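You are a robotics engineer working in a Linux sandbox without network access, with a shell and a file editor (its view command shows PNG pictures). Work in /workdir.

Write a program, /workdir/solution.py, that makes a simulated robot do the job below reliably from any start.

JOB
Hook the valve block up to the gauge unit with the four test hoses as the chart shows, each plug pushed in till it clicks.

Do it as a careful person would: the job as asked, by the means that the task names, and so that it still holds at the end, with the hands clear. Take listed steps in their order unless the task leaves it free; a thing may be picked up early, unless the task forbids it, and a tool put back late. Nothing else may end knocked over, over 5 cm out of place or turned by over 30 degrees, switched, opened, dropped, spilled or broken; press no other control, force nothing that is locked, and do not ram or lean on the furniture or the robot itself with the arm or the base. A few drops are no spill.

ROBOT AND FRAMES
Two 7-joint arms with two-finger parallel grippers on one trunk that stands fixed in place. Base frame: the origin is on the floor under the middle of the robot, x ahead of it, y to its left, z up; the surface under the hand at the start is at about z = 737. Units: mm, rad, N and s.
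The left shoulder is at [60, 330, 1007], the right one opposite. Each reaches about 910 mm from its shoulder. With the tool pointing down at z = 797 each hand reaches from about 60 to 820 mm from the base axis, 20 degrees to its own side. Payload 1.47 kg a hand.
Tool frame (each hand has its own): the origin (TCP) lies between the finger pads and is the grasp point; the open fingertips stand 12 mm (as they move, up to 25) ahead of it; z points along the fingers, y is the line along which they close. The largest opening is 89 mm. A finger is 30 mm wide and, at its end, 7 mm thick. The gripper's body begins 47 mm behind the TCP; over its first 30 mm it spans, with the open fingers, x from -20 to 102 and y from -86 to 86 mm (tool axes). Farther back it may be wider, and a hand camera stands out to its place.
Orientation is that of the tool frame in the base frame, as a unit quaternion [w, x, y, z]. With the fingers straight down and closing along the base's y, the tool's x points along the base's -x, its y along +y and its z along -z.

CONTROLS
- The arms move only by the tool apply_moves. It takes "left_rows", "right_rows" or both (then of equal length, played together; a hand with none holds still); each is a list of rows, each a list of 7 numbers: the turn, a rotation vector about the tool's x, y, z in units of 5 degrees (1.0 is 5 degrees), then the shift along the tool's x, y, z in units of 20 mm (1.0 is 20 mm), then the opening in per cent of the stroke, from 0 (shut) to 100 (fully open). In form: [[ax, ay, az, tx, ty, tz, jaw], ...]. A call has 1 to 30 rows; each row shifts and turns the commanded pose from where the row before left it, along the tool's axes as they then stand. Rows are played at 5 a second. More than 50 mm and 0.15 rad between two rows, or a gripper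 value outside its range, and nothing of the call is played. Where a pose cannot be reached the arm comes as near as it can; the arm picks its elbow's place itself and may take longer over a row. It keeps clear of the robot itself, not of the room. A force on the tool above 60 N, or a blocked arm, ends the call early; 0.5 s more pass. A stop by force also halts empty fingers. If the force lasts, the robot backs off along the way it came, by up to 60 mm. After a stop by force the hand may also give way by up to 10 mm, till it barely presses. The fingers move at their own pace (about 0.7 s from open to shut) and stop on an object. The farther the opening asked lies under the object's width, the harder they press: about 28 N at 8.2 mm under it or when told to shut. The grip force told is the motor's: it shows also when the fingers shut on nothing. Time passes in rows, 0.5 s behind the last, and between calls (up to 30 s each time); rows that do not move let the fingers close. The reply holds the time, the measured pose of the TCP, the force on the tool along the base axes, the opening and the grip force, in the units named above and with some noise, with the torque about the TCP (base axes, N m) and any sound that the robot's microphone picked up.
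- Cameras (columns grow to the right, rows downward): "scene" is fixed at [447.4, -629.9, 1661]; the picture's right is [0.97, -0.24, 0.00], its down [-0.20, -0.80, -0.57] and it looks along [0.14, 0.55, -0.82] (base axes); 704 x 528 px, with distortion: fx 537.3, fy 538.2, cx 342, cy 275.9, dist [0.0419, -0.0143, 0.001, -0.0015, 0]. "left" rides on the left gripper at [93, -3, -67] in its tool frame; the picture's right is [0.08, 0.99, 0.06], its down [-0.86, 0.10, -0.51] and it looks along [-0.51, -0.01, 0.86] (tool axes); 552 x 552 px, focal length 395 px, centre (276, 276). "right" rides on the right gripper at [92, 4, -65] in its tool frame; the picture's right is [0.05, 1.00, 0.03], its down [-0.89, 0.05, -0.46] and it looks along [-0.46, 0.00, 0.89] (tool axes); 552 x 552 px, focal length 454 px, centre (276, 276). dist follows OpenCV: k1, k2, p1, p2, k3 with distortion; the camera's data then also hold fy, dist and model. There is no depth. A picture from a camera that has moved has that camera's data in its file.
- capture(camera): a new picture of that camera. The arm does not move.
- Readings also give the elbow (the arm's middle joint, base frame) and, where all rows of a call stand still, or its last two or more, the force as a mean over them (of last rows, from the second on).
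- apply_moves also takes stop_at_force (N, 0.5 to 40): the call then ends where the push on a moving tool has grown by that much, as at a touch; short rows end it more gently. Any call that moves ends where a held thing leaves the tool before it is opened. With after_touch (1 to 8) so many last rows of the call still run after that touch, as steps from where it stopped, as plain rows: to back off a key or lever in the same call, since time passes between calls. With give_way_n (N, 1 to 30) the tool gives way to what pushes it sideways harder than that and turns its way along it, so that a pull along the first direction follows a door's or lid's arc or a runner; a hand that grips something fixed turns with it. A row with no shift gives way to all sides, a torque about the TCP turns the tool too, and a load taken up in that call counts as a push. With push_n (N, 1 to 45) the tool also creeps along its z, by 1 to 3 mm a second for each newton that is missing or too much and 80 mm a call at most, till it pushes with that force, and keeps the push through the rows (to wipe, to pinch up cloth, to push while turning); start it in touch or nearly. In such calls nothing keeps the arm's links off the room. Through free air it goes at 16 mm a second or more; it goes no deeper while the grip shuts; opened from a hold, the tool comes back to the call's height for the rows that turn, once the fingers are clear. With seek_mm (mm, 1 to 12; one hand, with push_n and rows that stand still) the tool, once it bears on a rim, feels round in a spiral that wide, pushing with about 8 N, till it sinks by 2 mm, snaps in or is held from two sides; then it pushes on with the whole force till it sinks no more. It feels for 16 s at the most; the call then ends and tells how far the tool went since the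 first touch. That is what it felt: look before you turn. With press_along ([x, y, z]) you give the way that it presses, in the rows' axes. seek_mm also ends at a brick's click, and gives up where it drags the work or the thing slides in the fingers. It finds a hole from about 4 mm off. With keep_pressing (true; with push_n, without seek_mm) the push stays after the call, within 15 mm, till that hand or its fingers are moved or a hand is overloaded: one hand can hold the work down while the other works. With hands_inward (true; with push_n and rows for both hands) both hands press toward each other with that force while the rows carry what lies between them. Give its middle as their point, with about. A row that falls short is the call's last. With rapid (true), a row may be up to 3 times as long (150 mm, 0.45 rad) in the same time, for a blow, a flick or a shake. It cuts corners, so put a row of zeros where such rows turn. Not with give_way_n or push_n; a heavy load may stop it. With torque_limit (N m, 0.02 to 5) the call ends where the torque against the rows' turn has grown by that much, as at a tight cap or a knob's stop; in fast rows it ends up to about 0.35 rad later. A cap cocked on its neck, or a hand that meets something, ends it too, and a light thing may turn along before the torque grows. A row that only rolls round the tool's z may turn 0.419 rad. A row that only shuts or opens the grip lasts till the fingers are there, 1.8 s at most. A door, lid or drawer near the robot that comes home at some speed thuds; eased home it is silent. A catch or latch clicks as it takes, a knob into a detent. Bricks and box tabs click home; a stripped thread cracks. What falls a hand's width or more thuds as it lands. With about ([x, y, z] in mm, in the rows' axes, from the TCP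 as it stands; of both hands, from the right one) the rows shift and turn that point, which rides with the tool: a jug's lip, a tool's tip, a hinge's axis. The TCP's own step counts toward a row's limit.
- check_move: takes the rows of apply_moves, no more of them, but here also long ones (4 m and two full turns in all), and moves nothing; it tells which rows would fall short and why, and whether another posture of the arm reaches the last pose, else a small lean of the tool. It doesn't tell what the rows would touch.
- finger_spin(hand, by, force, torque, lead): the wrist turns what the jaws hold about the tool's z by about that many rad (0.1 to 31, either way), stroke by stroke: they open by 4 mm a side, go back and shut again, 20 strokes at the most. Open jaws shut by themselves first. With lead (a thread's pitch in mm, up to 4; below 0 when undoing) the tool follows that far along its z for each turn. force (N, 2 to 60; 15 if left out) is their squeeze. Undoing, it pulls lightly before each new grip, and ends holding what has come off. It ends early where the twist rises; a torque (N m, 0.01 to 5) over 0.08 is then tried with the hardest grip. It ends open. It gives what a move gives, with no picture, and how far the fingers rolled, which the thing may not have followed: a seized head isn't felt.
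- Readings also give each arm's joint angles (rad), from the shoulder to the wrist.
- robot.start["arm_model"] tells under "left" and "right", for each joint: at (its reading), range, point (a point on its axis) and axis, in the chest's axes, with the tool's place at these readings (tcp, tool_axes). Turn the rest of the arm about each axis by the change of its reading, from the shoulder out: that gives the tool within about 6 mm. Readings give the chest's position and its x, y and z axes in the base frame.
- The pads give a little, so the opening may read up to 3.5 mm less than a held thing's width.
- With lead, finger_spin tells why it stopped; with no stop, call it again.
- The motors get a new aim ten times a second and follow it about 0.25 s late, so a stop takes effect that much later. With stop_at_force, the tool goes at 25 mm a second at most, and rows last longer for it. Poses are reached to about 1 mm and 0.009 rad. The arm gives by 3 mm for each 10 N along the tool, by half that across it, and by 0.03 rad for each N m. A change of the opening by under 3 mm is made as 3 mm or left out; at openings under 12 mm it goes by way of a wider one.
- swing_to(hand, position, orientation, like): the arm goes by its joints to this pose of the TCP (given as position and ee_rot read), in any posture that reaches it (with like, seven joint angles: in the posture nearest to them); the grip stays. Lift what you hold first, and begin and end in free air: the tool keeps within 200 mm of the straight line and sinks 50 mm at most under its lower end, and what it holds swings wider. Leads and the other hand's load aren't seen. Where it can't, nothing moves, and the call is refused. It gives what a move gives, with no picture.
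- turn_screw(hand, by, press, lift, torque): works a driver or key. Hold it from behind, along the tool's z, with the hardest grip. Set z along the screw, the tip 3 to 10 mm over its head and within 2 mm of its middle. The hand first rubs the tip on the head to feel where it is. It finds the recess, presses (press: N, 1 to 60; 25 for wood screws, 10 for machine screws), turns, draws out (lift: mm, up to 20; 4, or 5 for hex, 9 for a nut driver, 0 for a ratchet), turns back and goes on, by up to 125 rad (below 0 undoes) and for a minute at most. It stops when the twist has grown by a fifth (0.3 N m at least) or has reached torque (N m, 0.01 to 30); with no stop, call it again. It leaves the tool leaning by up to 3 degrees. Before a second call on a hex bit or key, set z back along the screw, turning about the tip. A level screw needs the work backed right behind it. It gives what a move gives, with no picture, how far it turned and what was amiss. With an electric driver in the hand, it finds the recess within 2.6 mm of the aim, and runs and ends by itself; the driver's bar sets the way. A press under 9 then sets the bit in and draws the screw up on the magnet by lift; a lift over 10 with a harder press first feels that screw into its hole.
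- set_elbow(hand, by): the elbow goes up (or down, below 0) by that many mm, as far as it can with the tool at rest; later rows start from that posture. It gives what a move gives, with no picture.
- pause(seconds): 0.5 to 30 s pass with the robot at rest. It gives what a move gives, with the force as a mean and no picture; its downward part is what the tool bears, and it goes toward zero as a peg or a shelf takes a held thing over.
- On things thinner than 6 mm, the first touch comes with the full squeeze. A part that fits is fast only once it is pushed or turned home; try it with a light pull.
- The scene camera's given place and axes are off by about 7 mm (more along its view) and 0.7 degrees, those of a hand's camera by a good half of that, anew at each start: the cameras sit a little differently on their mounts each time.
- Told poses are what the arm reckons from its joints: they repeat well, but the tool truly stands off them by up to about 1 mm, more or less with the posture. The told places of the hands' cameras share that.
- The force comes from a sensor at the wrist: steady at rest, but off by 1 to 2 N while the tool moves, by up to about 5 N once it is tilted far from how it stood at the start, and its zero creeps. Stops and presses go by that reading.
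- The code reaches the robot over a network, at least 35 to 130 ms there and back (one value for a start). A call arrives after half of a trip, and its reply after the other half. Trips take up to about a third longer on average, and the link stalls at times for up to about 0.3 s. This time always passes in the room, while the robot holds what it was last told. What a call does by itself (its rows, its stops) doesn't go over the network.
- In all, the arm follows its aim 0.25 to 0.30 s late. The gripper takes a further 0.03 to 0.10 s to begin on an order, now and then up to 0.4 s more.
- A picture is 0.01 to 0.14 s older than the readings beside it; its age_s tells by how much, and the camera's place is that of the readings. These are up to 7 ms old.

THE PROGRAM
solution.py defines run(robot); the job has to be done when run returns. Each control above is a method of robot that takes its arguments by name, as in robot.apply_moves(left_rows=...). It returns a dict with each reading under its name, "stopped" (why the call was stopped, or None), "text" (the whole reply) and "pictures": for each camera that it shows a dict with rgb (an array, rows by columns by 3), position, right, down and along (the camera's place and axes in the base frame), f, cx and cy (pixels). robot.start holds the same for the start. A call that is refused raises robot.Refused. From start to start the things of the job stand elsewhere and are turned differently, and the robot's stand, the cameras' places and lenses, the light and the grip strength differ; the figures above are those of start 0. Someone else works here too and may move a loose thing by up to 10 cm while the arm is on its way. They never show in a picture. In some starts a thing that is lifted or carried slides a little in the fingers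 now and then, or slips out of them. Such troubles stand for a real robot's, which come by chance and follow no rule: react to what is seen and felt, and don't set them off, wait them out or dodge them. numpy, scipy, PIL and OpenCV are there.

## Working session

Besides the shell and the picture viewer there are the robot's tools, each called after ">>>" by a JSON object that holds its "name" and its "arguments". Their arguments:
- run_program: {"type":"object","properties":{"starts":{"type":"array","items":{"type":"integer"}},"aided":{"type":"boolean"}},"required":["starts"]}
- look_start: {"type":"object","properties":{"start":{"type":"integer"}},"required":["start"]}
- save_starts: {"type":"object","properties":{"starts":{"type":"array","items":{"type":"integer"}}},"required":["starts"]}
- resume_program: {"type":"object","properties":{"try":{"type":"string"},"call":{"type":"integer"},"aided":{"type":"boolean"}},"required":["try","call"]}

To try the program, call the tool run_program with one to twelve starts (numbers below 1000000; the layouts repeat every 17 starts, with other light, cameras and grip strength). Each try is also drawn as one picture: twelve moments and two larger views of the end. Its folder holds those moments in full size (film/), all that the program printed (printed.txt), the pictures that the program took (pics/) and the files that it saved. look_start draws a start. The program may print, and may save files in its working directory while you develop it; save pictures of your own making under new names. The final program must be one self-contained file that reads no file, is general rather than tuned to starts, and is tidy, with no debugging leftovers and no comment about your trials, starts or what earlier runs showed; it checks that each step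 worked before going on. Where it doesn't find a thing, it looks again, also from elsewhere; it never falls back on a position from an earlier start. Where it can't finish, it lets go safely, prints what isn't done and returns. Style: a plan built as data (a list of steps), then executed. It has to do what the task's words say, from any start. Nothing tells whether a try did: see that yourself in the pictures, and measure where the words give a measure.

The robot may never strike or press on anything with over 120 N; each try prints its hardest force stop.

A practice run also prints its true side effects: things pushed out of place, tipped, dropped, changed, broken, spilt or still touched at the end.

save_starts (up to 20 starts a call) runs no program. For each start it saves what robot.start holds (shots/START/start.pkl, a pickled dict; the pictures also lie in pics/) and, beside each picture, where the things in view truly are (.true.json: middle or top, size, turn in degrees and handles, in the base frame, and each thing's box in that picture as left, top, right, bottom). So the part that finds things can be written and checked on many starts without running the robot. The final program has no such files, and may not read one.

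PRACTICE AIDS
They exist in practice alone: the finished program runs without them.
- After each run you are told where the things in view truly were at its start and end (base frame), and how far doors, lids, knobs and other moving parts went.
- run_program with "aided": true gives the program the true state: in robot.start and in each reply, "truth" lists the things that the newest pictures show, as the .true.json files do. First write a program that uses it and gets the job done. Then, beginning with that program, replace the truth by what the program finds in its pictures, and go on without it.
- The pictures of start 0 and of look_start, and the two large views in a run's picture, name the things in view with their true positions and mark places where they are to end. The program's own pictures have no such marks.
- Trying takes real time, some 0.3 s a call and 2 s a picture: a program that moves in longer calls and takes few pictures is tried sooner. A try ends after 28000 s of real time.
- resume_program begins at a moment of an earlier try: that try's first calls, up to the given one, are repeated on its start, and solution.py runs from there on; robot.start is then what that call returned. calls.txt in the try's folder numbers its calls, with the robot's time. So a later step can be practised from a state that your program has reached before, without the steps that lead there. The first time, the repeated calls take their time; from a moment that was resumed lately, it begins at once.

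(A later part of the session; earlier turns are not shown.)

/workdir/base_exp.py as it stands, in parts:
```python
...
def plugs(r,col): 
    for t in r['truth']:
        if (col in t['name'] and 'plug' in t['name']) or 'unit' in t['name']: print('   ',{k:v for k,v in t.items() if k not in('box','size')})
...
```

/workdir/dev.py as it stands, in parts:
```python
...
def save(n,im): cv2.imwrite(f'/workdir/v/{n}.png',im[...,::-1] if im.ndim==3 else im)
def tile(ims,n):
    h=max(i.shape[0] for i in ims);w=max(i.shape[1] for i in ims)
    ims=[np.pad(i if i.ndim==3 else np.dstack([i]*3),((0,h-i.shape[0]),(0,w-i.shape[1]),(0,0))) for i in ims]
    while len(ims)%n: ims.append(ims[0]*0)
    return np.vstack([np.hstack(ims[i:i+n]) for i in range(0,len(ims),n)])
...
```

>>> {"name": "run_program", "arguments": {"starts": [1,2,5,6,7,8,10,11,13,14,15,16], "aided": true}}

```text
start 1: the program ran to its end; ended at 12 s after 11 calls; force stops 0; side effects: none; picture: runs/007_start1/film.png
truly, at the start (base frame, mm): red gauge hose middle [586.0, -240.0, 749.0]; red hose plug middle [554.0, 34.0, 753.0], turned 95.0 degrees; red hose plug middle [608.0, -516.0, 753.0], turned 95.0 degrees; green gauge hose middle [426.0, -183.0, 748.0]; green hose plug middle [419.0, 69.0, 753.0], turned -3.0 degrees; green hose plug middle [369.0, -445.0, 753.0], turned 89.0 degrees; white gauge hose middle [618.0, -107.0, 748.0]; white hose plug middle [576.0, 141.0, 753.0], turned 116.0 degrees; white hose plug middle [641.0, -374.0, 753.0], turned 107.0 degrees; blue gauge hose middle [590.0, -209.0, 750.0]; blue hose plug middle [604.0, 26.0, 753.0], turned -68.0 degrees; blue hose plug middle [510.0, -452.0, 753.0], turned 40.0 degrees; gauge unit middle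 [717.0, -285.0, 820.0], turned -93.0 degrees
truly, at the end (base frame, mm): red gauge hose middle [586.0, -240.0, 749.0]; red hose plug middle [554.0, 34.0, 753.0], turned 95.0 degrees; red hose plug middle [608.0, -516.0, 753.0], turned 95.0 degrees; green gauge hose middle [426.0, -183.0, 748.0]; green hose plug middle [419.0, 69.0, 753.0], turned -3.0 degrees; green hose plug middle [369.0, -445.0, 753.0], turned 89.0 degrees; white gauge hose middle [618.0, -107.0, 748.0]; white hose plug middle [576.0, 141.0, 753.0], turned 116.0 degrees; white hose plug middle [641.0, -374.0, 753.0], turned 107.0 degrees; blue gauge hose middle [590.0, -209.0, 750.0]; blue hose plug middle [604.0, 26.0, 753.0], turned -68.0 degrees; blue hose plug middle [510.0, -452.0, 753.0], turned 40.0 degrees; gauge unit middle [717.0, -285.0, 820.0], turned -93.0 degrees
truly, parts that move: bag sealer time dial turns from 0 (shut) to 120 (open) degrees: -0 at the start, -0 to -0 on the way, -0 at the end

start 2: the program ran to its end; ended at 11 s after 11 calls; force stops 0; side effects: none; picture: runs/007_start2/film.png
truly, at the start (base frame, mm): red gauge hose middle [580.0, -56.0, 749.0]; red hose plug middle [561.0, 210.0, 752.0], turned 81.0 degrees; red hose plug middle [564.0, -316.0, 752.0], turned 120.0 degrees; green gauge hose middle [459.0, -18.0, 750.0]; green hose plug middle [422.0, 242.0, 752.0], turned 144.0 degrees; green hose plug middle [511.0, -279.0, 753.0], turned 40.0 degrees; white gauge hose middle [617.0, -10.0, 749.0]; white hose plug middle [676.0, 211.0, 753.0], turned 152.0 degrees; white hose plug middle [654.0, -270.0, 752.0], turned 83.0 degrees; blue gauge hose middle [480.0, 16.0, 750.0]; blue hose plug middle [545.0,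 276.0, 752.0], turned 64.0 degrees; blue hose plug middle [419.0, -242.0, 752.0], turned 51.0 degrees
truly, at the end (base frame, mm): red gauge hose middle [580.0, -56.0, 749.0]; red hose plug middle [561.0, 210.0, 752.0], turned 81.0 degrees; red hose plug middle [564.0, -316.0, 752.0], turned 120.0 degrees; green gauge hose middle [459.0, -18.0, 750.0]; green hose plug middle [422.0, 242.0, 752.0], turned 144.0 degrees; green hose plug middle [511.0, -279.0, 753.0], turned 40.0 degrees; white gauge hose middle [617.0, -10.0, 749.0]; white hose plug middle [676.0, 211.0, 753.0], turned 152.0 degrees; white hose plug middle [654.0, -270.0, 752.0], turned 83.0 degrees; blue gauge hose middle [480.0, 16.0, 750.0]; blue hose plug middle [545.0, 276.0, 752.0], turned 64.0 degrees; blue hose plug middle [419.0, -242.0, 752.0], turned 51.0 degrees; bag sealer time dial middle [651.0, -548.0, 939.0], turned to 120.0 degrees (shut 0.0, open 120.0); gauge unit middle [762.0, -137.0, 814.0], turned -77.0 degrees
truly, parts that move: bag sealer time dial turns from 0 (shut) to 120 (open) degrees: 120 at the start, 120 to 120 on the way, 120 at the end

start 5: the program ran to its end; ended at 11 s after 11 calls; force stops 0; side effects: none; picture: runs/007_start5/film.png
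truly, at the start (base frame, mm): red gauge hose middle [657.0, -92.0, 741.0]; red hose plug middle [577.0, 169.0, 743.0], turned 10.0 degrees; red hose plug middle [676.0, -357.0, 743.0], turned 168.0 degrees; green gauge hose middle [432.0, 48.0, 739.0]; green hose plug middle [427.0, 290.0, 743.0], turned 124.0 degrees; green hose plug middle [388.0, -203.0, 743.0], turned 90.0 degrees; white gauge hose middle [671.0, 46.0, 739.0]; white hose plug middle [698.0, 320.0, 743.0], turned 84.0 degrees; white hose plug middle [634.0, -227.0, 743.0], turned 85.0 degrees; blue gauge hose middle [532.0, -70.0, 740.0]; blue hose plug middle [633.0, 140.0, 743.0], turned -57.0 degrees; blue hose plug middle [513.0, -319.0, 743.0], turned 81.0 degrees
truly, at the end (base frame, mm): red gauge hose middle [657.0, -92.0, 741.0]; red hose plug middle [577.0, 169.0, 743.0], turned 10.0 degrees; red hose plug middle [676.0, -357.0, 743.0], turned 168.0 degrees; green gauge hose middle [432.0, 48.0, 739.0]; green hose plug middle [427.0, 290.0, 743.0], turned 124.0 degrees; green hose plug middle [388.0, -203.0, 743.0], turned 90.0 degrees; white gauge hose middle [671.0, 46.0, 739.0]; white hose plug middle [698.0, 320.0, 743.0], turned 84.0 degrees; white hose plug middle [634.0, -227.0, 743.0], turned 85.0 degrees; blue gauge hose middle [532.0, -70.0, 740.0]; blue hose plug middle [633.0, 140.0, 743.0], turned -57.0 degrees; blue hose plug middle [513.0, -319.0, 743.0], turned 81.0 degrees; gauge unit middle [747.0, -171.0, 809.0], turned -83.0 degrees

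start 6: the program ran to its end; ended at 11 s after 11 calls; force stops 0; side effects: none; picture: runs/007_start6/film.png
truly, at the start (base frame, mm): red gauge hose middle [629.0, 4.0, 746.0]; red hose plug middle [654.0, 276.0, 750.0], turned 84.0 degrees; red hose plug middle [598.0, -268.0, 750.0], turned 83.0 degrees; green gauge hose middle [405.0, 65.0, 746.0]; green hose plug middle [422.0, 328.0, 750.0], turned 111.0 degrees; green hose plug middle [369.0, -202.0, 750.0], turned 97.0 degrees; white gauge hose middle [603.0, 62.0, 747.0]; white hose plug middle [558.0, 324.0, 750.0], turned 115.0 degrees; white hose plug middle [661.0, -195.0, 750.0], turned -64.0 degrees; blue gauge hose middle [536.0, 15.0, 746.0]; blue hose plug middle [528.0, 276.0, 750.0], turned 94.0 degrees; blue hose plug middle [487.0, -233.0, 750.0], turned 133.0 degrees; gauge unit middle [771.0, -79.0, 810.0], turned -87.0 degrees; bag sealer time dial middle [637.0, -515.0, 936.0], turned to 120.0 degrees (shut 0.0, open 120.0)
truly, at the end (base frame, mm): red gauge hose middle [629.0, 4.0, 746.0]; red hose plug middle [654.0, 276.0, 750.0], turned 84.0 degrees; red hose plug middle [598.0, -268.0, 750.0], turned 83.0 degrees; green gauge hose middle [405.0, 65.0, 746.0]; green hose plug middle [422.0, 328.0, 750.0], turned 111.0 degrees; green hose plug middle [369.0, -202.0, 750.0], turned 97.0 degrees; white gauge hose middle [603.0, 62.0, 747.0]; white hose plug middle [558.0, 324.0, 750.0], turned 115.0 degrees; white hose plug middle [661.0, -195.0, 750.0], turned -64.0 degrees; blue gauge hose middle [536.0, 15.0, 746.0]; blue hose plug middle [528.0, 276.0, 750.0], turned 94.0 degrees; blue hose plug middle [487.0, -233.0, 750.0], turned 133.0 degrees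; gauge unit middle [771.0, -79.0, 810.0], turned -87.0 degrees
truly, parts that move: bag sealer time dial turns from 0 (shut) to 120 (open) degrees: 120 at the start, 120 to 120 on the way, 120 at the end

start 7: the program ran to its end; ended at 12 s after 11 calls; force stops 0; side effects: none; picture: runs/007_start7/film.png
truly, at the start (base frame, mm): red gauge hose middle [533.0, 67.0, 735.0]; red hose plug middle [526.0, 334.0, 740.0], turned 84.0 degrees; red hose plug middle [637.0, -175.0, 740.0], turned 67.0 degrees; green gauge hose middle [364.0, 35.0, 735.0]; green hose plug middle [326.0, 308.0, 740.0], turned 85.0 degrees; green hose plug middle [415.0, -237.0, 740.0], turned 101.0 degrees; white gauge hose middle [637.0, -59.0, 735.0]; white hose plug middle [615.0, 210.0, 740.0], turned 73.0 degrees; white hose plug middle [675.0, -326.0, 740.0], turned 123.0 degrees; blue gauge hose middle [516.0, -61.0, 735.0]; blue hose plug middle [441.0, 206.0, 740.0], turned 106.0 degrees; blue hose plug middle [596.0, -326.0, 740.0], turned 106.0 degrees
truly, at the end (base frame, mm): red gauge hose middle [533.0, 67.0, 735.0]; red hose plug middle [526.0, 334.0, 740.0], turned 84.0 degrees; red hose plug middle [637.0, -175.0, 740.0], turned 67.0 degrees; green gauge hose middle [364.0, 35.0, 735.0]; green hose plug middle [326.0, 308.0, 740.0], turned 85.0 degrees; green hose plug middle [415.0, -237.0, 740.0], turned 101.0 degrees; white gauge hose middle [637.0, -59.0, 735.0]; white hose plug middle [615.0, 210.0, 740.0], turned 73.0 degrees; white hose plug middle [675.0, -326.0, 740.0], turned 123.0 degrees; blue gauge hose middle [516.0, -61.0, 735.0]; blue hose plug middle [441.0, 206.0, 740.0], turned 106.0 degrees; blue hose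 plug middle [596.0, -326.0, 740.0], turned 106.0 degrees; bag sealer time dial middle [662.0, -525.0, 925.0], turned to 60.0 degrees (shut 0.0, open 120.0); gauge unit middle [736.0, -146.0, 808.0], turned -82.0 degrees; bag sealer arm middle [738.0, -697.0, 1070.0], turned to -24.0 degrees (shut -24.0, open 0.0)
truly, parts that move: bag sealer time dial turns from 0 (shut) to 120 (open) degrees: 60 at the start, 60 to 60 on the way, 60 at the end; bag sealer arm turns from -24 (shut) to 0 (open) degrees: -24 at the start, -24 to -24 on the way, -24 at the end

start 8: the program ran to its end; ended at 12 s after 11 calls; force stops 0; side effects: none; picture: runs/007_start8/film.png
truly, at the start (base frame, mm): red gauge hose middle [609.0, -101.0, 740.0]; red hose plug middle [694.0, 153.0, 744.0], turned 67.0 degrees; red hose plug middle [533.0, -333.0, 744.0], turned -176.0 degrees; green gauge hose middle [406.0, 67.0, 740.0]; green hose plug middle [388.0, 310.0, 744.0], turned 117.0 degrees; green hose plug middle [419.0, -191.0, 744.0], turned 110.0 degrees; white gauge hose middle [598.0, 30.0, 740.0]; white hose plug middle [568.0, 304.0, 744.0], turned 95.0 degrees; white hose plug middle [650.0, -241.0, 744.0], turned -68.0 degrees; blue gauge hose middle [563.0, -63.0, 740.0]; blue hose plug middle [541.0, 206.0, 744.0], turned 110.0 degrees; blue hose plug middle [482.0, -316.0, 744.0], turned -131.0 degrees
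truly, at the end (base frame, mm): red gauge hose middle [609.0, -101.0, 740.0]; red hose plug middle [694.0, 153.0, 744.0], turned 67.0 degrees; red hose plug middle [533.0, -333.0, 744.0], turned -176.0 degrees; green gauge hose middle [406.0, 67.0, 740.0]; green hose plug middle [388.0, 310.0, 744.0], turned 117.0 degrees; green hose plug middle [419.0, -191.0, 744.0], turned 110.0 degrees; white gauge hose middle [598.0, 30.0, 740.0]; white hose plug middle [568.0, 304.0, 744.0], turned 95.0 degrees; white hose plug middle [650.0, -241.0, 744.0], turned -68.0 degrees; blue gauge hose middle [563.0, -63.0, 740.0]; blue hose plug middle [541.0, 206.0, 744.0], turned 110.0 degrees; blue hose plug middle [482.0, -316.0, 744.0], turned -131.0 degrees; bag sealer time dial middle [576.0, -556.0, 930.0], turned to -0.0 degrees (shut 0.0, open 120.0); gauge unit middle [747.0, -197.0, 810.0], turned -91.0 degrees
truly, parts that move: bag sealer time dial turns from 0 (shut) to 120 (open) degrees: -0 at the start, -0 to -0 on the way, -0 at the end

start 10: the program ran to its end; ended at 11 s after 11 calls; force stops 0; side effects: none; picture: runs/007_start10/film.png
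truly, at the start (base frame, mm): red gauge hose middle [621.0, -164.0, 750.0]; red hose plug middle [695.0, 72.0, 754.0], turned -141.0 degrees; red hose plug middle [597.0, -421.0, 754.0], turned 51.0 degrees; green gauge hose middle [420.0, -41.0, 749.0]; green hose plug middle [434.0, 233.0, 754.0], turned 78.0 degrees; green hose plug middle [415.0, -315.0, 754.0], turned 102.0 degrees; white gauge hose middle [650.0, -132.0, 749.0]; white hose plug middle [622.0, 143.0, 754.0], turned 96.0 degrees; white hose plug middle [674.0, -408.0, 754.0], turned 96.0 degrees; blue gauge hose middle [536.0, 5.0, 749.0]; blue hose plug middle [611.0, 221.0, 754.0], turned 24.0 degrees; blue hose plug middle [593.0, -251.0, 754.0], turned 100.0 degrees
truly, at the end (base frame, mm): red gauge hose middle [621.0, -164.0, 750.0]; red hose plug middle [695.0, 72.0, 754.0], turned -141.0 degrees; red hose plug middle [597.0, -421.0, 754.0], turned 51.0 degrees; green gauge hose middle [420.0, -41.0, 749.0]; green hose plug middle [434.0, 233.0, 754.0], turned 78.0 degrees; green hose plug middle [415.0, -315.0, 754.0], turned 102.0 degrees; white gauge hose middle [650.0, -132.0, 749.0]; white hose plug middle [622.0, 143.0, 754.0], turned 96.0 degrees; white hose plug middle [674.0, -408.0, 754.0], turned 96.0 degrees; blue gauge hose middle [536.0, 5.0, 749.0]; blue hose plug middle [611.0, 221.0, 754.0], turned 24.0 degrees; blue hose plug middle [593.0, -251.0, 754.0], turned 100.0 degrees; gauge unit middle [741.0, -204.0, 821.0], turned -99.0 degrees; bag sealer time dial middle [627.0, -595.0, 939.0], turned to 60.0 degrees (shut 0.0, open 120.0)
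truly, parts that move: bag sealer time dial turns from 0 (shut) to 120 (open) degrees: 60 at the start, 60 to 60 on the way, 60 at the end

start 11: the program ran to its end; ended at 12 s after 11 calls; force stops 0; side effects: none; picture: runs/007_start11/film.png
truly, at the start (base frame, mm): red gauge hose middle [605.0, 26.0, 751.0]; red hose plug middle [658.0, 276.0, 755.0], turned 66.0 degrees; red hose plug middle [561.0, -225.0, 755.0], turned 109.0 degrees; green gauge hose middle [500.0, -84.0, 751.0]; green hose plug middle [453.0, 187.0, 755.0], turned 100.0 degrees; green hose plug middle [553.0, -354.0, 755.0], turned 101.0 degrees; white gauge hose middle [631.0, -76.0, 751.0]; white hose plug middle [691.0, 188.0, 755.0], turned 66.0 degrees; white hose plug middle [595.0, -342.0, 755.0], turned 96.0 degrees; blue gauge hose middle [557.0, -72.0, 753.0]; blue hose plug middle [529.0, 146.0, 755.0], turned 17.0 degrees; blue hose plug middle [451.0, -308.0, 755.0], turned 71.0 degrees
truly, at the end (base frame, mm): red gauge hose middle [605.0, 26.0, 751.0]; red hose plug middle [658.0, 276.0, 755.0], turned 66.0 degrees; red hose plug middle [561.0, -225.0, 755.0], turned 109.0 degrees; green gauge hose middle [500.0, -84.0, 751.0]; green hose plug middle [453.0, 187.0, 755.0], turned 100.0 degrees; green hose plug middle [553.0, -354.0, 755.0], turned 101.0 degrees; white gauge hose middle [631.0, -76.0, 751.0]; white hose plug middle [691.0, 188.0, 755.0], turned 66.0 degrees; white hose plug middle [595.0, -342.0, 755.0], turned 96.0 degrees; blue gauge hose middle [557.0, -72.0, 753.0]; blue hose plug middle [529.0, 146.0, 755.0], turned 17.0 degrees; blue hose plug middle [451.0, -308.0, 755.0], turned 71.0 degrees; gauge unit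 middle [704.0, -166.0, 819.0], turned -103.0 degrees

start 13: the program ran to its end; ended at 11 s after 11 calls; force stops 0; side effects: none; picture: runs/007_start13/film.png
truly, at the start (base frame, mm): red gauge hose middle [653.0, -127.0, 746.0]; red hose plug middle [596.0, 126.0, 749.0], turned 171.0 degrees; red hose plug middle [704.0, -365.0, 749.0], turned -75.0 degrees; green gauge hose middle [411.0, 9.0, 744.0]; green hose plug middle [414.0, 239.0, 749.0], turned -31.0 degrees; green hose plug middle [423.0, -224.0, 748.0], turned 157.0 degrees; white gauge hose middle [621.0, -28.0, 745.0]; white hose plug middle [675.0, 225.0, 748.0], turned 77.0 degrees; white hose plug middle [639.0, -265.0, 748.0], turned 22.0 degrees; blue gauge hose middle [484.0, 0.0, 744.0]; blue hose plug middle [460.0, 252.0, 748.0], turned 125.0 degrees; blue hose plug middle [537.0, -254.0, 748.0], turned 103.0 degrees; gauge unit middle [740.0, -172.0, 809.0], turned -89.0 degrees
truly, at the end (base frame, mm): red gauge hose middle [653.0, -127.0, 746.0]; red hose plug middle [596.0, 126.0, 749.0], turned 171.0 degrees; red hose plug middle [704.0, -365.0, 749.0], turned -75.0 degrees; green gauge hose middle [411.0, 9.0, 744.0]; green hose plug middle [414.0, 239.0, 749.0], turned -31.0 degrees; green hose plug middle [423.0, -224.0, 748.0], turned 157.0 degrees; white gauge hose middle [621.0, -28.0, 745.0]; white hose plug middle [675.0, 225.0, 748.0], turned 77.0 degrees; white hose plug middle [639.0, -265.0, 748.0], turned 22.0 degrees; blue gauge hose middle [484.0, 0.0, 744.0]; blue hose plug middle [460.0, 252.0, 748.0], turned 125.0 degrees; blue hose plug middle [537.0, -254.0, 748.0], turned 103.0 degrees; gauge unit middle [740.0, -172.0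, 809.0], turned -89.0 degrees

start 14: the program ran to its end; ended at 12 s after 11 calls; force stops 0; side effects: none; picture: runs/007_start14/film.png
truly, at the start (base frame, mm): red gauge hose middle [584.0, -3.0, 736.0]; red hose plug middle [661.0, 251.0, 740.0], turned 60.0 degrees; red hose plug middle [595.0, -228.0, 740.0], turned -50.0 degrees; green gauge hose middle [500.0, -51.0, 735.0]; green hose plug middle [521.0, 195.0, 740.0], turned 113.0 degrees; green hose plug middle [484.0, -307.0, 740.0], turned 66.0 degrees; white gauge hose middle [688.0, -122.0, 735.0]; white hose plug middle [644.0, 153.0, 740.0], turned 100.0 degrees; white hose plug middle [724.0, -397.0, 743.0], turned 148.0 degrees; blue gauge hose middle [556.0, -90.0, 735.0]; blue hose plug middle [558.0, 179.0, 740.0], turned 92.0 degrees; blue hose plug middle [509.0, -359.0, 740.0], turned 80.0 degrees; bag sealer time dial middle [616.0, -589.0, 925.0], turned to 60.0 degrees (shut 0.0, open 120.0)
truly, at the end (base frame, mm): red gauge hose middle [584.0, -3.0, 736.0]; red hose plug middle [661.0, 251.0, 740.0], turned 60.0 degrees; red hose plug middle [595.0, -228.0, 740.0], turned -50.0 degrees; green gauge hose middle [500.0, -51.0, 735.0]; green hose plug middle [521.0, 195.0, 740.0], turned 113.0 degrees; green hose plug middle [484.0, -307.0, 740.0], turned 66.0 degrees; white gauge hose middle [688.0, -122.0, 735.0]; white hose plug middle [644.0, 153.0, 740.0], turned 100.0 degrees; white hose plug middle [724.0, -397.0, 743.0], turned 148.0 degrees; blue gauge hose middle [556.0, -90.0, 735.0]; blue hose plug middle [558.0, 179.0, 740.0], turned 92.0 degrees; blue hose plug middle [509.0, -359.0, 740.0], turned 80.0 degrees; bag sealer time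 dial middle [616.0, -589.0, 925.0], turned to 60.0 degrees (shut 0.0, open 120.0); gauge unit middle [744.0, -186.0, 810.0], turned -96.0 degrees
truly, parts that move: bag sealer time dial turns from 0 (shut) to 120 (open) degrees: 60 at the start, 60 to 60 on the way, 60 at the end

start 15: the program ran to its end; ended at 12 s after 11 calls; force stops 0; side effects: none; picture: runs/007_start15/film.png
truly, at the start (base frame, mm): red gauge hose middle [592.0, -120.0, 734.0]; red hose plug middle [622.0, 142.0, 739.0], turned 103.0 degrees; red hose plug middle [573.0, -382.0, 739.0], turned 105.0 degrees; green gauge hose middle [380.0, -143.0, 734.0]; green hose plug middle [410.0, 111.0, 739.0], turned 78.0 degrees; green hose plug middle [447.0, -391.0, 739.0], turned 113.0 degrees; white gauge hose middle [621.0, -161.0, 734.0]; white hose plug middle [655.0, 109.0, 739.0], turned 91.0 degrees; white hose plug middle [589.0, -425.0, 739.0], turned 55.0 degrees; blue gauge hose middle [520.0, -60.0, 734.0]; blue hose plug middle [594.0, 172.0, 739.0], turned 37.0 degrees; blue hose plug middle [480.0, -318.0, 739.0], turned 57.0 degrees
truly, at the end (base frame, mm): red gauge hose middle [592.0, -120.0, 734.0]; red hose plug middle [622.0, 142.0, 739.0], turned 103.0 degrees; red hose plug middle [573.0, -382.0, 739.0], turned 105.0 degrees; green gauge hose middle [380.0, -143.0, 734.0]; green hose plug middle [410.0, 111.0, 739.0], turned 78.0 degrees; green hose plug middle [447.0, -391.0, 739.0], turned 113.0 degrees; white gauge hose middle [621.0, -161.0, 734.0]; white hose plug middle [655.0, 109.0, 739.0], turned 91.0 degrees; white hose plug middle [589.0, -425.0, 739.0], turned 55.0 degrees; blue gauge hose middle [520.0,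 -60.0, 734.0]; blue hose plug middle [594.0, 172.0, 739.0], turned 37.0 degrees; blue hose plug middle [480.0, -318.0, 739.0], turned 57.0 degrees; gauge unit middle [728.0, -266.0, 808.0], turned -103.0 degrees

start 16: the program ran to its end; ended at 11 s after 11 calls; force stops 0; side effects: none; picture: runs/007_start16/film.png
truly, at the start (base frame, mm): red gauge hose middle [637.0, -90.0, 744.0]; red hose plug middle [578.0, 122.0, 748.0], turned 150.0 degrees; red hose plug middle [629.0, -352.0, 748.0], turned 74.0 degrees; green gauge hose middle [541.0, -14.0, 743.0]; green hose plug middle [548.0, 262.0, 748.0], turned 89.0 degrees; green hose plug middle [539.0, -291.0, 748.0], turned 90.0 degrees; white gauge hose middle [433.0, 17.0, 744.0]; white hose plug middle [172.0, 57.0, 741.0], turned -119.0 degrees; white hose plug middle [678.0, -97.0, 748.0], turned -31.0 degrees; blue gauge hose middle [616.0, -161.0, 745.0]; blue hose plug middle [601.0, 74.0, 748.0], turned 135.0 degrees; blue hose plug middle [717.0, -415.0, 748.0], turned 34.0 degrees
truly, at the end (base frame, mm): red gauge hose middle [637.0, -90.0, 744.0]; red hose plug middle [578.0, 122.0, 748.0], turned 158.0 degrees; red hose plug middle [629.0, -352.0, 748.0], turned 73.0 degrees; green gauge hose middle [541.0, -14.0, 743.0]; green hose plug middle [548.0, 262.0, 748.0], turned 89.0 degrees; green hose plug middle [539.0, -291.0, 748.0], turned 89.0 degrees; white gauge hose middle [433.0, 17.0, 744.0]; white hose plug middle [678.0, -97.0, 748.0], turned -29.0 degrees; blue gauge hose middle [616.0, -161.0, 745.0]; blue hose plug middle [601.0, 74.0, 748.0], turned 136.0 degrees; blue hose plug middle [716.0, -415.0, 748.0], turned 32.0 degrees; gauge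 unit middle [775.0, -171.0, 814.0], turned -85.0 degrees
```

```bash
cd /workdir && cat >> dev.py <<'EOF'
S7=[1,2,5,6,7,8,10,11,13,14,15,16]
def log7(i):
    L=pickle.load(open(f'/workdir/runs/007_start{i}/log.pkl','rb'))
    T={}
    for t,c,r in L:
        for x in r['truth']: T[(x['name'],tuple(np.round(np.array(x['centre'])/5)))]=x
    return [r['pictures'][c] for t,c,r in L],list(T.values())
EOF
python3 -c "
from dev import *
ims=[]
for i in [1,6,16]:
    P,T=log7(i); ims+=[cv2.resize(p['rgb'][::-1,::-1],None,fx=.7,fy=.7,interpolation=cv2.INTER_AREA) for p in P[:5]]
save('a',tile(ims,5))
"
```

```text
(no output)
```

View /workdir/v/a.png

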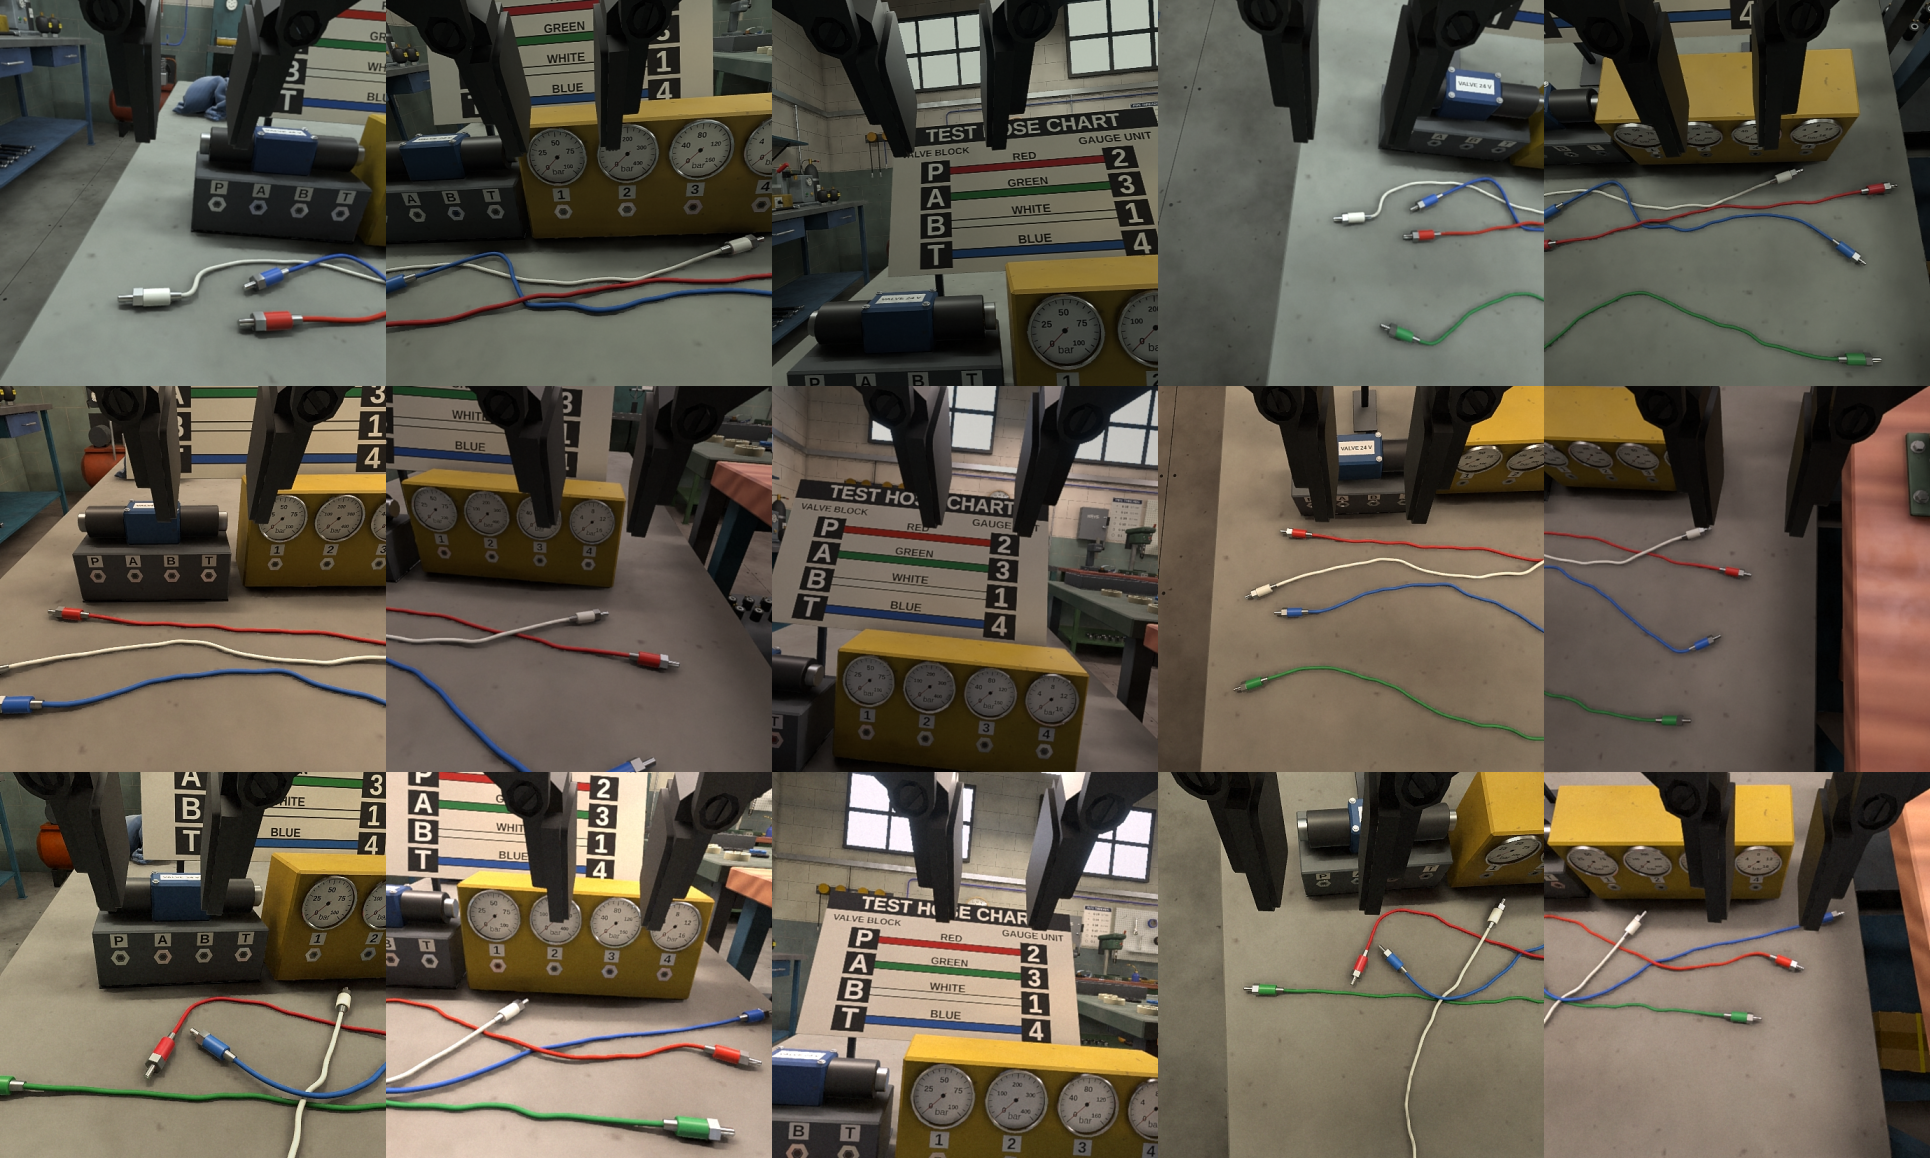

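```bash
cd /workdir && mkdir -p src && cat > src/a_geometry.py <<'EOF'
"""Connects the valve block to the gauge unit with the four test hoses, as the chart shows.

The hand cameras find the ports, read the chart and find the plugs. From that a plan is
built as a list of steps and then executed. Lengths are in mm, angles in degrees.
"""
import itertools
from dataclasses import dataclass, field, replace

import cv2
import numpy as np
from scipy import ndimage
from scipy.optimize import least_squares, linear_sum_assignment
from scipy.spatial import cKDTree
from scipy.spatial.transform import Rotation

UP = np.array([0.0, 0.0, 1.0])
AHEAD = np.array([1.0, 0.0, 0.0])
LEFT = np.array([0.0, 1.0, 0.0])
COLOURS = ("red", "green", "blue", "white")
BLOCK, GAUGE = "valve block", "gauge unit"
HAND_OF = {BLOCK: "left", GAUGE: "right"}
SIDE_OF = {"left": 1.0, "right": -1.0}

# Shapes of the things at scale 1; the scale itself is measured.
PORT_PITCH = {BLOCK: 48.0, GAUGE: 72.0}
PORT_HEIGHT = {BLOCK: 40.0, GAUGE: 43.0}
LABEL_RISE = {BLOCK: 22.0, GAUGE: 22.0}
LABEL_SIZE = (18.0, 16.0)
RING_FLATS = (18.0, 10.0)
PLUG_RADIUS = 7.0
SLEEVE, NUT, NIPPLE, FERRULE = 24.0, 10.0, 11.0, 10.0
HOSE_RADIUS = 2.4


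class StepFailed(Exception):
    """A step did not have the effect that it was meant to have."""


# ---------------------------------------------------------------- geometry

def unit(v):
    return v / np.linalg.norm(v, axis=-1, keepdims=True)


def heading(yaw):
    return np.array([np.cos(np.radians(yaw)), np.sin(np.radians(yaw)), 0.0])


def yaw_of(v):
    return float(np.degrees(np.arctan2(v[1], v[0])))


def wrap(angle):
    return (angle + 180.0) % 360.0 - 180.0


def tool_axes(yaw, pitch=0.0, roll=0.0):
    """Tool facing `yaw` with its camera behind it; the fingers lean that way by `pitch`."""
    turn = Rotation.from_euler("ZXY", [yaw, roll, -pitch], degrees=True)
    return turn.as_matrix() @ np.diag([-1.0, 1.0, -1.0])


def angle_between(a, b):
    return float(np.degrees(Rotation.from_matrix(a.T @ b).magnitude()))


class View:
    """A hand camera's picture. `mount` holds the camera's measured turn and shift on its bracket."""

    def __init__(self, picture, mount=np.zeros(6)):
        self.rgb = np.ascontiguousarray(picture["rgb"])
        self.focal = float(picture["f"])
        self.middle = np.array([picture["cx"], picture["cy"]], float) - 0.5
        told = np.array([picture["right"], picture["down"], picture["along"]], float).T
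        self.told = np.array(picture["position"], float), Rotation.from_matrix(told).as_matrix()
        self.remount(mount)

    def remount(self, mount):
        self.origin = self.told[0] + self.told[1] @ mount[3:]
        self.axes = self.told[1] @ Rotation.from_rotvec(np.radians(mount[:3])).as_matrix()

    def project(self, points):
        local = (np.asarray(points, float) - self.origin) @ self.axes
        return local[..., :2] / np.maximum(local[..., 2:], 1.0) * self.focal + self.middle

    def shows(self, points, margin=0.0):
        pixels = self.project(points)
        size = np.array(self.rgb.shape[1::-1]) - 1
        return np.all((pixels >= margin) & (pixels <= size - margin), axis=-1)

    def ray(self, pixels):
        flat = (np.asarray(pixels, float) - self.middle) / self.focal
        return unit(np.concatenate([flat, np.ones_like(flat[..., :1])], -1) @ self.axes.T)

    def meet(self, pixels, point, normal):
        """Where the rays through the pixels meet a plane."""
        rays = self.ray(pixels)
        return self.origin + rays * (((point - self.origin) @ normal) / (rays @ normal))[..., None]

    def sample(self, points, image=None):
        """The picture's values at a two-dimensional array of points in space."""
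        return sample_pixels(self.rgb if image is None else image, self.project(points))


def sample_pixels(image, pixels):
    pixels = np.clip(pixels, -1e4, 1e4).astype(np.float32)
    return cv2.remap(image.astype(np.float32), pixels[..., 0], pixels[..., 1], cv2.INTER_LINEAR,
                     borderMode=cv2.BORDER_REPLICATE)


def flat_grid(half_width, half_height, step):
    columns, rows = (step * np.arange(-round(h / step), round(h / step) + 1) for h in (half_width, half_height))
    return np.meshgrid(columns, rows)


def plane_grid(middle, right, down, half_width, half_height, step):
    u, v = flat_grid(half_width, half_height, step)
    return middle + u[..., None] * right + v[..., None] * down


def peak_of(score):
    """Offset (columns, rows) of a map's highest point from its middle; None if it lies on the border."""
    row, column = np.unravel_index(np.argmax(score), score.shape)
    if not (0 < row < score.shape[0] - 1 and 0 < column < score.shape[1] - 1):
        return None
    lines = score[row, column - 1:column + 2], score[row - 1:row + 2, column]
    fine = [0.5 * (a - c) / min(a - 2 * b + c, -1e-9) for a, b, c in lines]
    return np.array([column, row]) + fine - (np.array(score.shape[::-1]) - 1) / 2


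EOF
cat > src/b_ports.py <<'EOF'
# ---------------------------------------------------------------- ports

@dataclass
class Panel:
    """The upright face of a unit with its row of four ports; `yaw` points into the face."""
    kind: str
    middle: np.ndarray
    yaw: float
    scale: float = 1.0

    @property
    def inward(self):
        return heading(self.yaw)

    @property
    def rightward(self):
        return heading(self.yaw - 90.0)

    @property
    def bench(self):
        return self.middle[2] - PORT_HEIGHT[self.kind] * self.scale

    def port(self, index):
        return self.middle + (index - 1.5) * PORT_PITCH[self.kind] * self.scale * self.rightward

    def label(self, index):
        return self.port(index) + LABEL_RISE[self.kind] * self.scale * UP

    def marks(self):
        """The four rings, then the four labels."""
        return np.array([self.port(i) for i in range(4)] + [self.label(i) for i in range(4)])

    def patch(self, middle, half_width, half_height, step):
        return plane_grid(middle, self.rightward * self.scale, -UP * self.scale, half_width, half_height, step)


def ring_depth(u, v):
    """How far a point of the face lies inside a port's hexagonal ring."""
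    reach = np.maximum(np.abs(v), 0.866 * np.abs(u) + 0.5 * np.abs(v))
    return np.minimum(RING_FLATS[0] / 2 - reach, reach - RING_FLATS[1] / 2)


def label_depth(u, v):
    return np.minimum(LABEL_SIZE[0] / 2 - np.abs(u), LABEL_SIZE[1] / 2 - np.abs(v))


def face_brightness(view):
    """Rings and labels stand out in blue from both the dark and the yellow paint."""
    return np.sqrt(view.rgb[..., 2].astype(np.float32) + 4.0)


def port_candidates(view):
    """Places that look like a ring under a label, as (score, pixel, distance ahead, kind)."""
    u, v = flat_grid(16, 23, 1.0)
    v = v - 11
    label = np.clip(label_depth(u, v + 22) + 0.5, 0, 1) - 0.45 * (label_depth(1.6 * u, v + 22) > 2)
    pattern = cv2.GaussianBlur((label + 0.8 * np.clip(ring_depth(u, v) + 0.5, 0, 1)).astype(np.float32), (0, 0), 0.7)
    bright, found = face_brightness(view), []
    for distance in np.geomspace(200, 560, 14):
        middle = view.origin + distance * AHEAD - 0.65 * distance * UP
        grid = plane_grid(middle, -LEFT, -UP, 0.95 * distance, 0.45 * distance, 1.0)
        score = cv2.matchTemplate(view.sample(grid, bright), pattern, cv2.TM_CCOEFF_NORMED)
        for row, column in np.argwhere((score > 0.55) & (score == ndimage.maximum_filter(score, 21))):
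            point = grid[row + 34, column + 16]
            if view.shows(point, 6):
                paint = view.sample(plane_grid(point - 17 * UP, LEFT, UP, 12, 4, 2.0))
                red, green, blue = np.median(paint, axis=(0, 1))
                kind = GAUGE if red + green > 3.4 * blue else BLOCK
                found.append((score[row, column], view.project(point), distance, kind))
    kept = []
    for candidate in sorted(found, key=lambda c: -c[0]):
        if all(np.linalg.norm(candidate[1] - other[1]) > 18 for other in kept):
            kept.append(candidate)
    return kept


def measure_marks(view, panel, reach=4.0):
    """Pixels of the rings and labels that are seen within `reach` of where `panel` expects them."""
    step, bright, seen = 0.25, face_brightness(view), {}
    u, v = flat_grid(13, 11.5, step)
    depths = ring_depth(u, v), label_depth(u, v)
    for number, point in enumerate(panel.marks()):
        if not view.shows(panel.patch(point, 11, 11, 11)).all():
            continue
        depth = depths[number // 4]
        edges = (depth * np.exp(-0.5 * (depth / 0.7) ** 2)).astype(np.float32)
        band = np.abs(depth) < 1.8
        edges[band] -= edges[band].mean()
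        edges[~band] = 0
        patch = view.sample(panel.patch(point, 13 + reach, 11.5 + reach, step), bright)
        shift = peak_of(cv2.matchTemplate(patch - patch.mean(), edges, cv2.TM_CCORR))
        if shift is None:
            continue
        point = point + (shift[0] * panel.rightward - shift[1] * UP) * step * panel.scale
        values = view.sample(panel.patch(point, 13, 11.5, step), bright)[band]
        if values.std() > 0 and np.corrcoef(values, np.tanh(depth[band] / 0.7))[0, 1] > 0.72:
            seen[number] = view.project(point)
    return seen


def mark_errors(view, panel, seen):
    return view.project(panel.marks()[list(seen)]) - np.array(list(seen.values()))


def fit_panel(panel, sightings, trust=(300.0, 30.0)):
    """Places a panel by the marks seen in (view, marks) pairs; `trust` is how far off (mm, deg) it may be."""
    def placed(x):
        return replace(panel, middle=panel.middle + x[:3], yaw=panel.yaw + x[3])

    def errors(x):
        misses = [mark_errors(view, placed(x), seen).ravel() for view, seen in sightings if seen]
        return np.concatenate(misses + [0.4 * x[:3] / trust[0], 0.4 * x[3:] / trust[1]])

    start = least_squares(errors, np.zeros(4)).x
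    return placed(least_squares(errors, start, loss="soft_l1", f_scale=0.6).x)


def track_panel(view, panel, reach=9.0, trust=(300.0, 30.0)):
    """Refits a panel that stands about where it is expected; returns it with the marks that agree."""
    seen = {}
    for window in (reach, 4.0, 2.0):
        seen = measure_marks(view, panel, window)
        if len(seen) < 2:
            return panel, {}
        panel = fit_panel(panel, [(view, seen)], trust)
    misses = np.linalg.norm(mark_errors(view, panel, seen), axis=1)
    return panel, {number: pixel for (number, pixel), miss in zip(seen.items(), misses) if miss < 3.0}


def find_panel(view, kind, scale=1.0):
    """Searches a picture for the four ports of a unit."""
    candidates = sorted([c for c in port_candidates(view) if c[3] == kind][:7], key=lambda c: -c[1][0])
    best, most = None, 6
    for a, b in itertools.combinations(candidates, 2):
        distance = (a[2] + b[2]) / 2 * scale
        ends = view.meet([a[1], b[1]], view.origin + distance * AHEAD, AHEAD)
        steps = (ends[0, 1] - ends[1, 1]) / (PORT_PITCH[kind] * scale)
        if not 2.3 < steps < 3.7 or abs(ends[0, 2] - ends[1, 2]) > 0.35 * (ends[0, 1] - ends[1, 1]):
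            continue
        guess = fit_panel(Panel(kind, ends.mean(0), 0.0, scale), [(view, {0: a[1], 3: b[1]})])
        guess, seen = track_panel(view, guess, 5.0)
        if len(seen) > most:
            best, most = guess, len(seen)
    return best


def calibrate(panel, sightings):
    """Solves for the panel, its scale and the camera's seat on its bracket from several views."""
    def placed(x):
        return replace(panel, middle=panel.middle + x[6:9], yaw=panel.yaw + x[9], scale=x[10])

    def errors(x):
        for view, _ in sightings:
            view.remount(x[:6])
        misses = [mark_errors(view, placed(x), seen).ravel() for view, seen in sightings]
        return np.concatenate(misses + [x[:3] / 0.5, x[3:6] / 5.0])

    start = least_squares(errors, np.r_[np.zeros(10), panel.scale]).x
    solved = least_squares(errors, start, loss="soft_l1").x
    return placed(solved), solved[:6], float(np.sqrt(np.mean(errors(solved) ** 2)))


EOF
cat > t_ports.py <<'EOF'
from dev import *
import time
exec(open('src/a_geometry.py').read()+open('src/b_ports.py').read())
for i in S7:
    P,T=log7(i)
    g=[t for t in T if t['name']=='gauge unit'][0]; s=g['size'][0]/300
    for k,kind in ((0,BLOCK),(1,GAUGE)):
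        v=View(P[k]);t=time.time()
        c=port_candidates(v)
        p=find_panel(v,kind,s)
        if p is None: print(i,kind,None,[(round(float(x[0]),2),x[3][0]) for x in c]);continue
        p,seen=track_panel(v,p)
        e=mark_errors(v,p,seen)
        print(i,kind[0],p.middle,round(p.yaw,1),round(s,3),len(seen),'rms %.2f'%np.sqrt((e**2).mean()),'dz %.1f'%((p.middle[2]-g['foot_top_z'][0])/s),'lab %.2f'%(e[-4:,1].mean()-e[:3,1].mean()),(g['yaw']+90,round((g['centre']-p.middle)@p.inward/s,1),round((g['centre']-p.middle)@p.rightward,1)) if k else '',' '.join('%.2f%s'%(x[0],x[3][0]) for x in c[:9]),'%.1fs'%(time.time()-t))
EOF
python3 t_ports.py
```

```text
1 v [685.77 -11.94 793.21] -3.3 1.05 8 rms 0.13 dz 45.9 lab 0.34  0.83v 0.76v 0.74v 0.73v 0.62v 0.60v 0.60v 0.59v 0.8s
1 gauge unit None [(0.87, 'g'), (0.87, 'g'), (0.84, 'g'), (0.76, 'v'), (0.74, 'v'), (0.72, 'g'), (0.68, 'v'), (0.66, 'g'), (0.65, 'g'), (0.61, 'v'), (0.61, 'v'), (0.59, 'v'), (0.58, 'v'), (0.57, 'v')]
2 v [694.16 142.93 788.27] 4.2 0.953 8 rms 0.13 dz 44.3 lab 0.29  0.89g 0.88g 0.81v 0.80v 0.78v 0.75v 0.63v 0.61g 0.60v 0.8s
2 g [ 711.83 -144.18  791.46] 13.0 0.953 8 rms 0.06 dz 47.7 lab 0.13 (13.0, np.float64(53.0), np.float64(4.3)) 0.92g 0.91g 0.87g 0.86g 0.64g 0.63v 0.63g 0.62v 0.62v 0.7s
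5 v [718.02 137.15 780.58] 2.6 1.023 8 rms 0.13 dz 43.6 lab 0.23  0.90g 0.87g 0.73v 0.72v 0.71v 0.65v 0.62g 0.61g 0.60v 0.8s
5 g [ 690.66 -172.17  778.67] 7.7 1.023 8 rms 0.09 dz 41.7 lab 0.09 (7.0, np.float64(54.7), np.float64(6.4)) 0.91g 0.90g 0.88g 0.87g 0.65v 0.63v 0.62g 0.62g 0.60g 0.7s
6 v [690.27 175.23 777.34] 3.6 0.937 8 rms 0.11 dz 36.7 lab 0.15  0.87g 0.87g 0.72v 0.71v 0.70v 0.65g 0.64v 0.64v 0.63g 0.7s
6 g [724.85 -79.03 789.25] 2.0 0.937 8 rms 0.13 dz 49.4 lab 0.25 (3.0, np.float64(49.2), np.float64(1.6)) 0.91g 0.91g 0.91g 0.86g 0.65v 0.64g 0.63g 0.63v 0.62g 0.7s
7 v [690.57 169.12 781.48] 4.0 1.053 8 rms 0.17 dz 47.0 lab 0.41  0.92g 0.90g 0.78v 0.78v 0.77v 0.72v 0.65v 0.62v 0.61g 0.8s
7 g [ 681.61 -154.25  771.05] 8.1 1.053 8 rms 0.17 dz 37.1 lab 0.16 (8.0, np.float64(52.2), np.float64(-0.5)) 0.91g 0.91g 0.89g 0.86g 0.65v 0.61v 0.60v 0.60v 0.60v 0.7s
8 v [711.59 120.6  776.15] -4.8 1.023 8 rms 0.09 dz 38.3 lab 0.17  0.89g 0.77v 0.77v 0.76v 0.72v 0.62g 0.61v 0.59v 0.58v 0.8s
8 g [ 695.57 -197.11  783.24] -0.8 1.023 8 rms 0.08 dz 45.2 lab 0.06 (-1.0, np.float64(50.2), np.float64(-0.8)) 0.91g 0.91g 0.90g 0.90g 0.65v 0.63v 0.63v 0.62g 0.61v 0.7s
10 v [714.9   88.86 790.37] -0.7 1.04 8 rms 0.18 dz 42.7 lab 0.46  0.86g 0.85g 0.81v 0.81v 0.78v 0.75v 0.63v 0.63v 0.61v 0.8s
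10 g [ 696.6  -195.85  785.09] -8.6 1.04 8 rms 0.06 dz 37.6 lab 0.06 (-9.0, np.float64(43.4), np.float64(1.4)) 0.90g 0.89g 0.89g 0.88g 0.81v 0.64g 0.63g 0.63g 0.62v 0.8s
11 v [708.64 118.02 785.11] -2.9 0.99 8 rms 0.07 dz 37.5 lab 0.15  0.85g 0.79g 0.70v 0.69v 0.69v 0.63v 0.62v 0.62g 0.59g 0.7s
11 g [ 664.24 -155.91  789.29] -12.3 0.99 8 rms 0.10 dz 41.7 lab 0.08 (-13.0, np.float64(41.4), np.float64(1.4)) 0.91g 0.90g 0.89g 0.89g 0.86v 0.84v 0.61v 0.61v 0.58g 0.7s
13 v [679.88 107.11 780.66] 4.1 0.94 8 rms 0.12 dz 41.1 lab 0.29  0.89g 0.76v 0.72v 0.70v 0.64v 0.61v 0.61g 0.59v 0.58v 0.8s
13 g [ 701.38 -176.12  780.02] 1.2 0.94 8 rms 0.10 dz 40.4 lab 0.18 (1.0, np.float64(41.2), np.float64(-3.3)) 0.89g 0.89g 0.89g 0.88g 0.74v 0.71v 0.63v 0.62g 0.62g 0.9s
14 v [722.55  92.58 774.71] -2.0 1.077 8 rms 0.14 dz 39.7 lab 0.33  0.88g 0.81v 0.77v 0.74v 0.74v 0.62g 0.60v 0.60v 0.58v 0.7s
14 g [ 691.82 -179.92  780.57] -5.6 1.077 8 rms 0.08 dz 45.1 lab -0.08 (-6.0, np.float64(48.8), np.float64(0.9)) 0.93g 0.91g 0.91g 0.90g 0.82v 0.63v 0.62g 0.62g 0.60g 0.7s
15 v [691.38  40.87 778.12] -3.3 1.077 8 rms 0.09 dz 43.8 lab 0.23  0.75v 0.75v 0.73v 0.72g 0.69v 0.63g 0.59v 0.57v 0.55v 0.7s
15 g [ 684.13 -256.32  779.5 ] -12.8 1.077 8 rms 0.04 dz 45.0 lab 0.03 (-13.0, np.float64(41.7), np.float64(-0.3)) 0.85g 0.84g 0.80g 0.79g 0.71v 0.66v 0.65v 0.63g 0.62g 0.8s
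16 v [704.89  99.21 783.  ] 6.8 1.037 8 rms 0.10 dz 41.5 lab 0.24  0.87g 0.86g 0.70v 0.66v 0.62v 0.61v 0.60g 0.59g 0.58v 0.7s
16 g [ 720.57 -178.72  785.35] 6.2 1.037 8 rms 0.29 dz 43.7 lab 0.08 (5.0, np.float64(53.0), np.float64(-1.8)) 0.92g 0.91g 0.90g 0.88g 0.76v 0.64g 0.63g 0.63g 0.60v 0.8s
```

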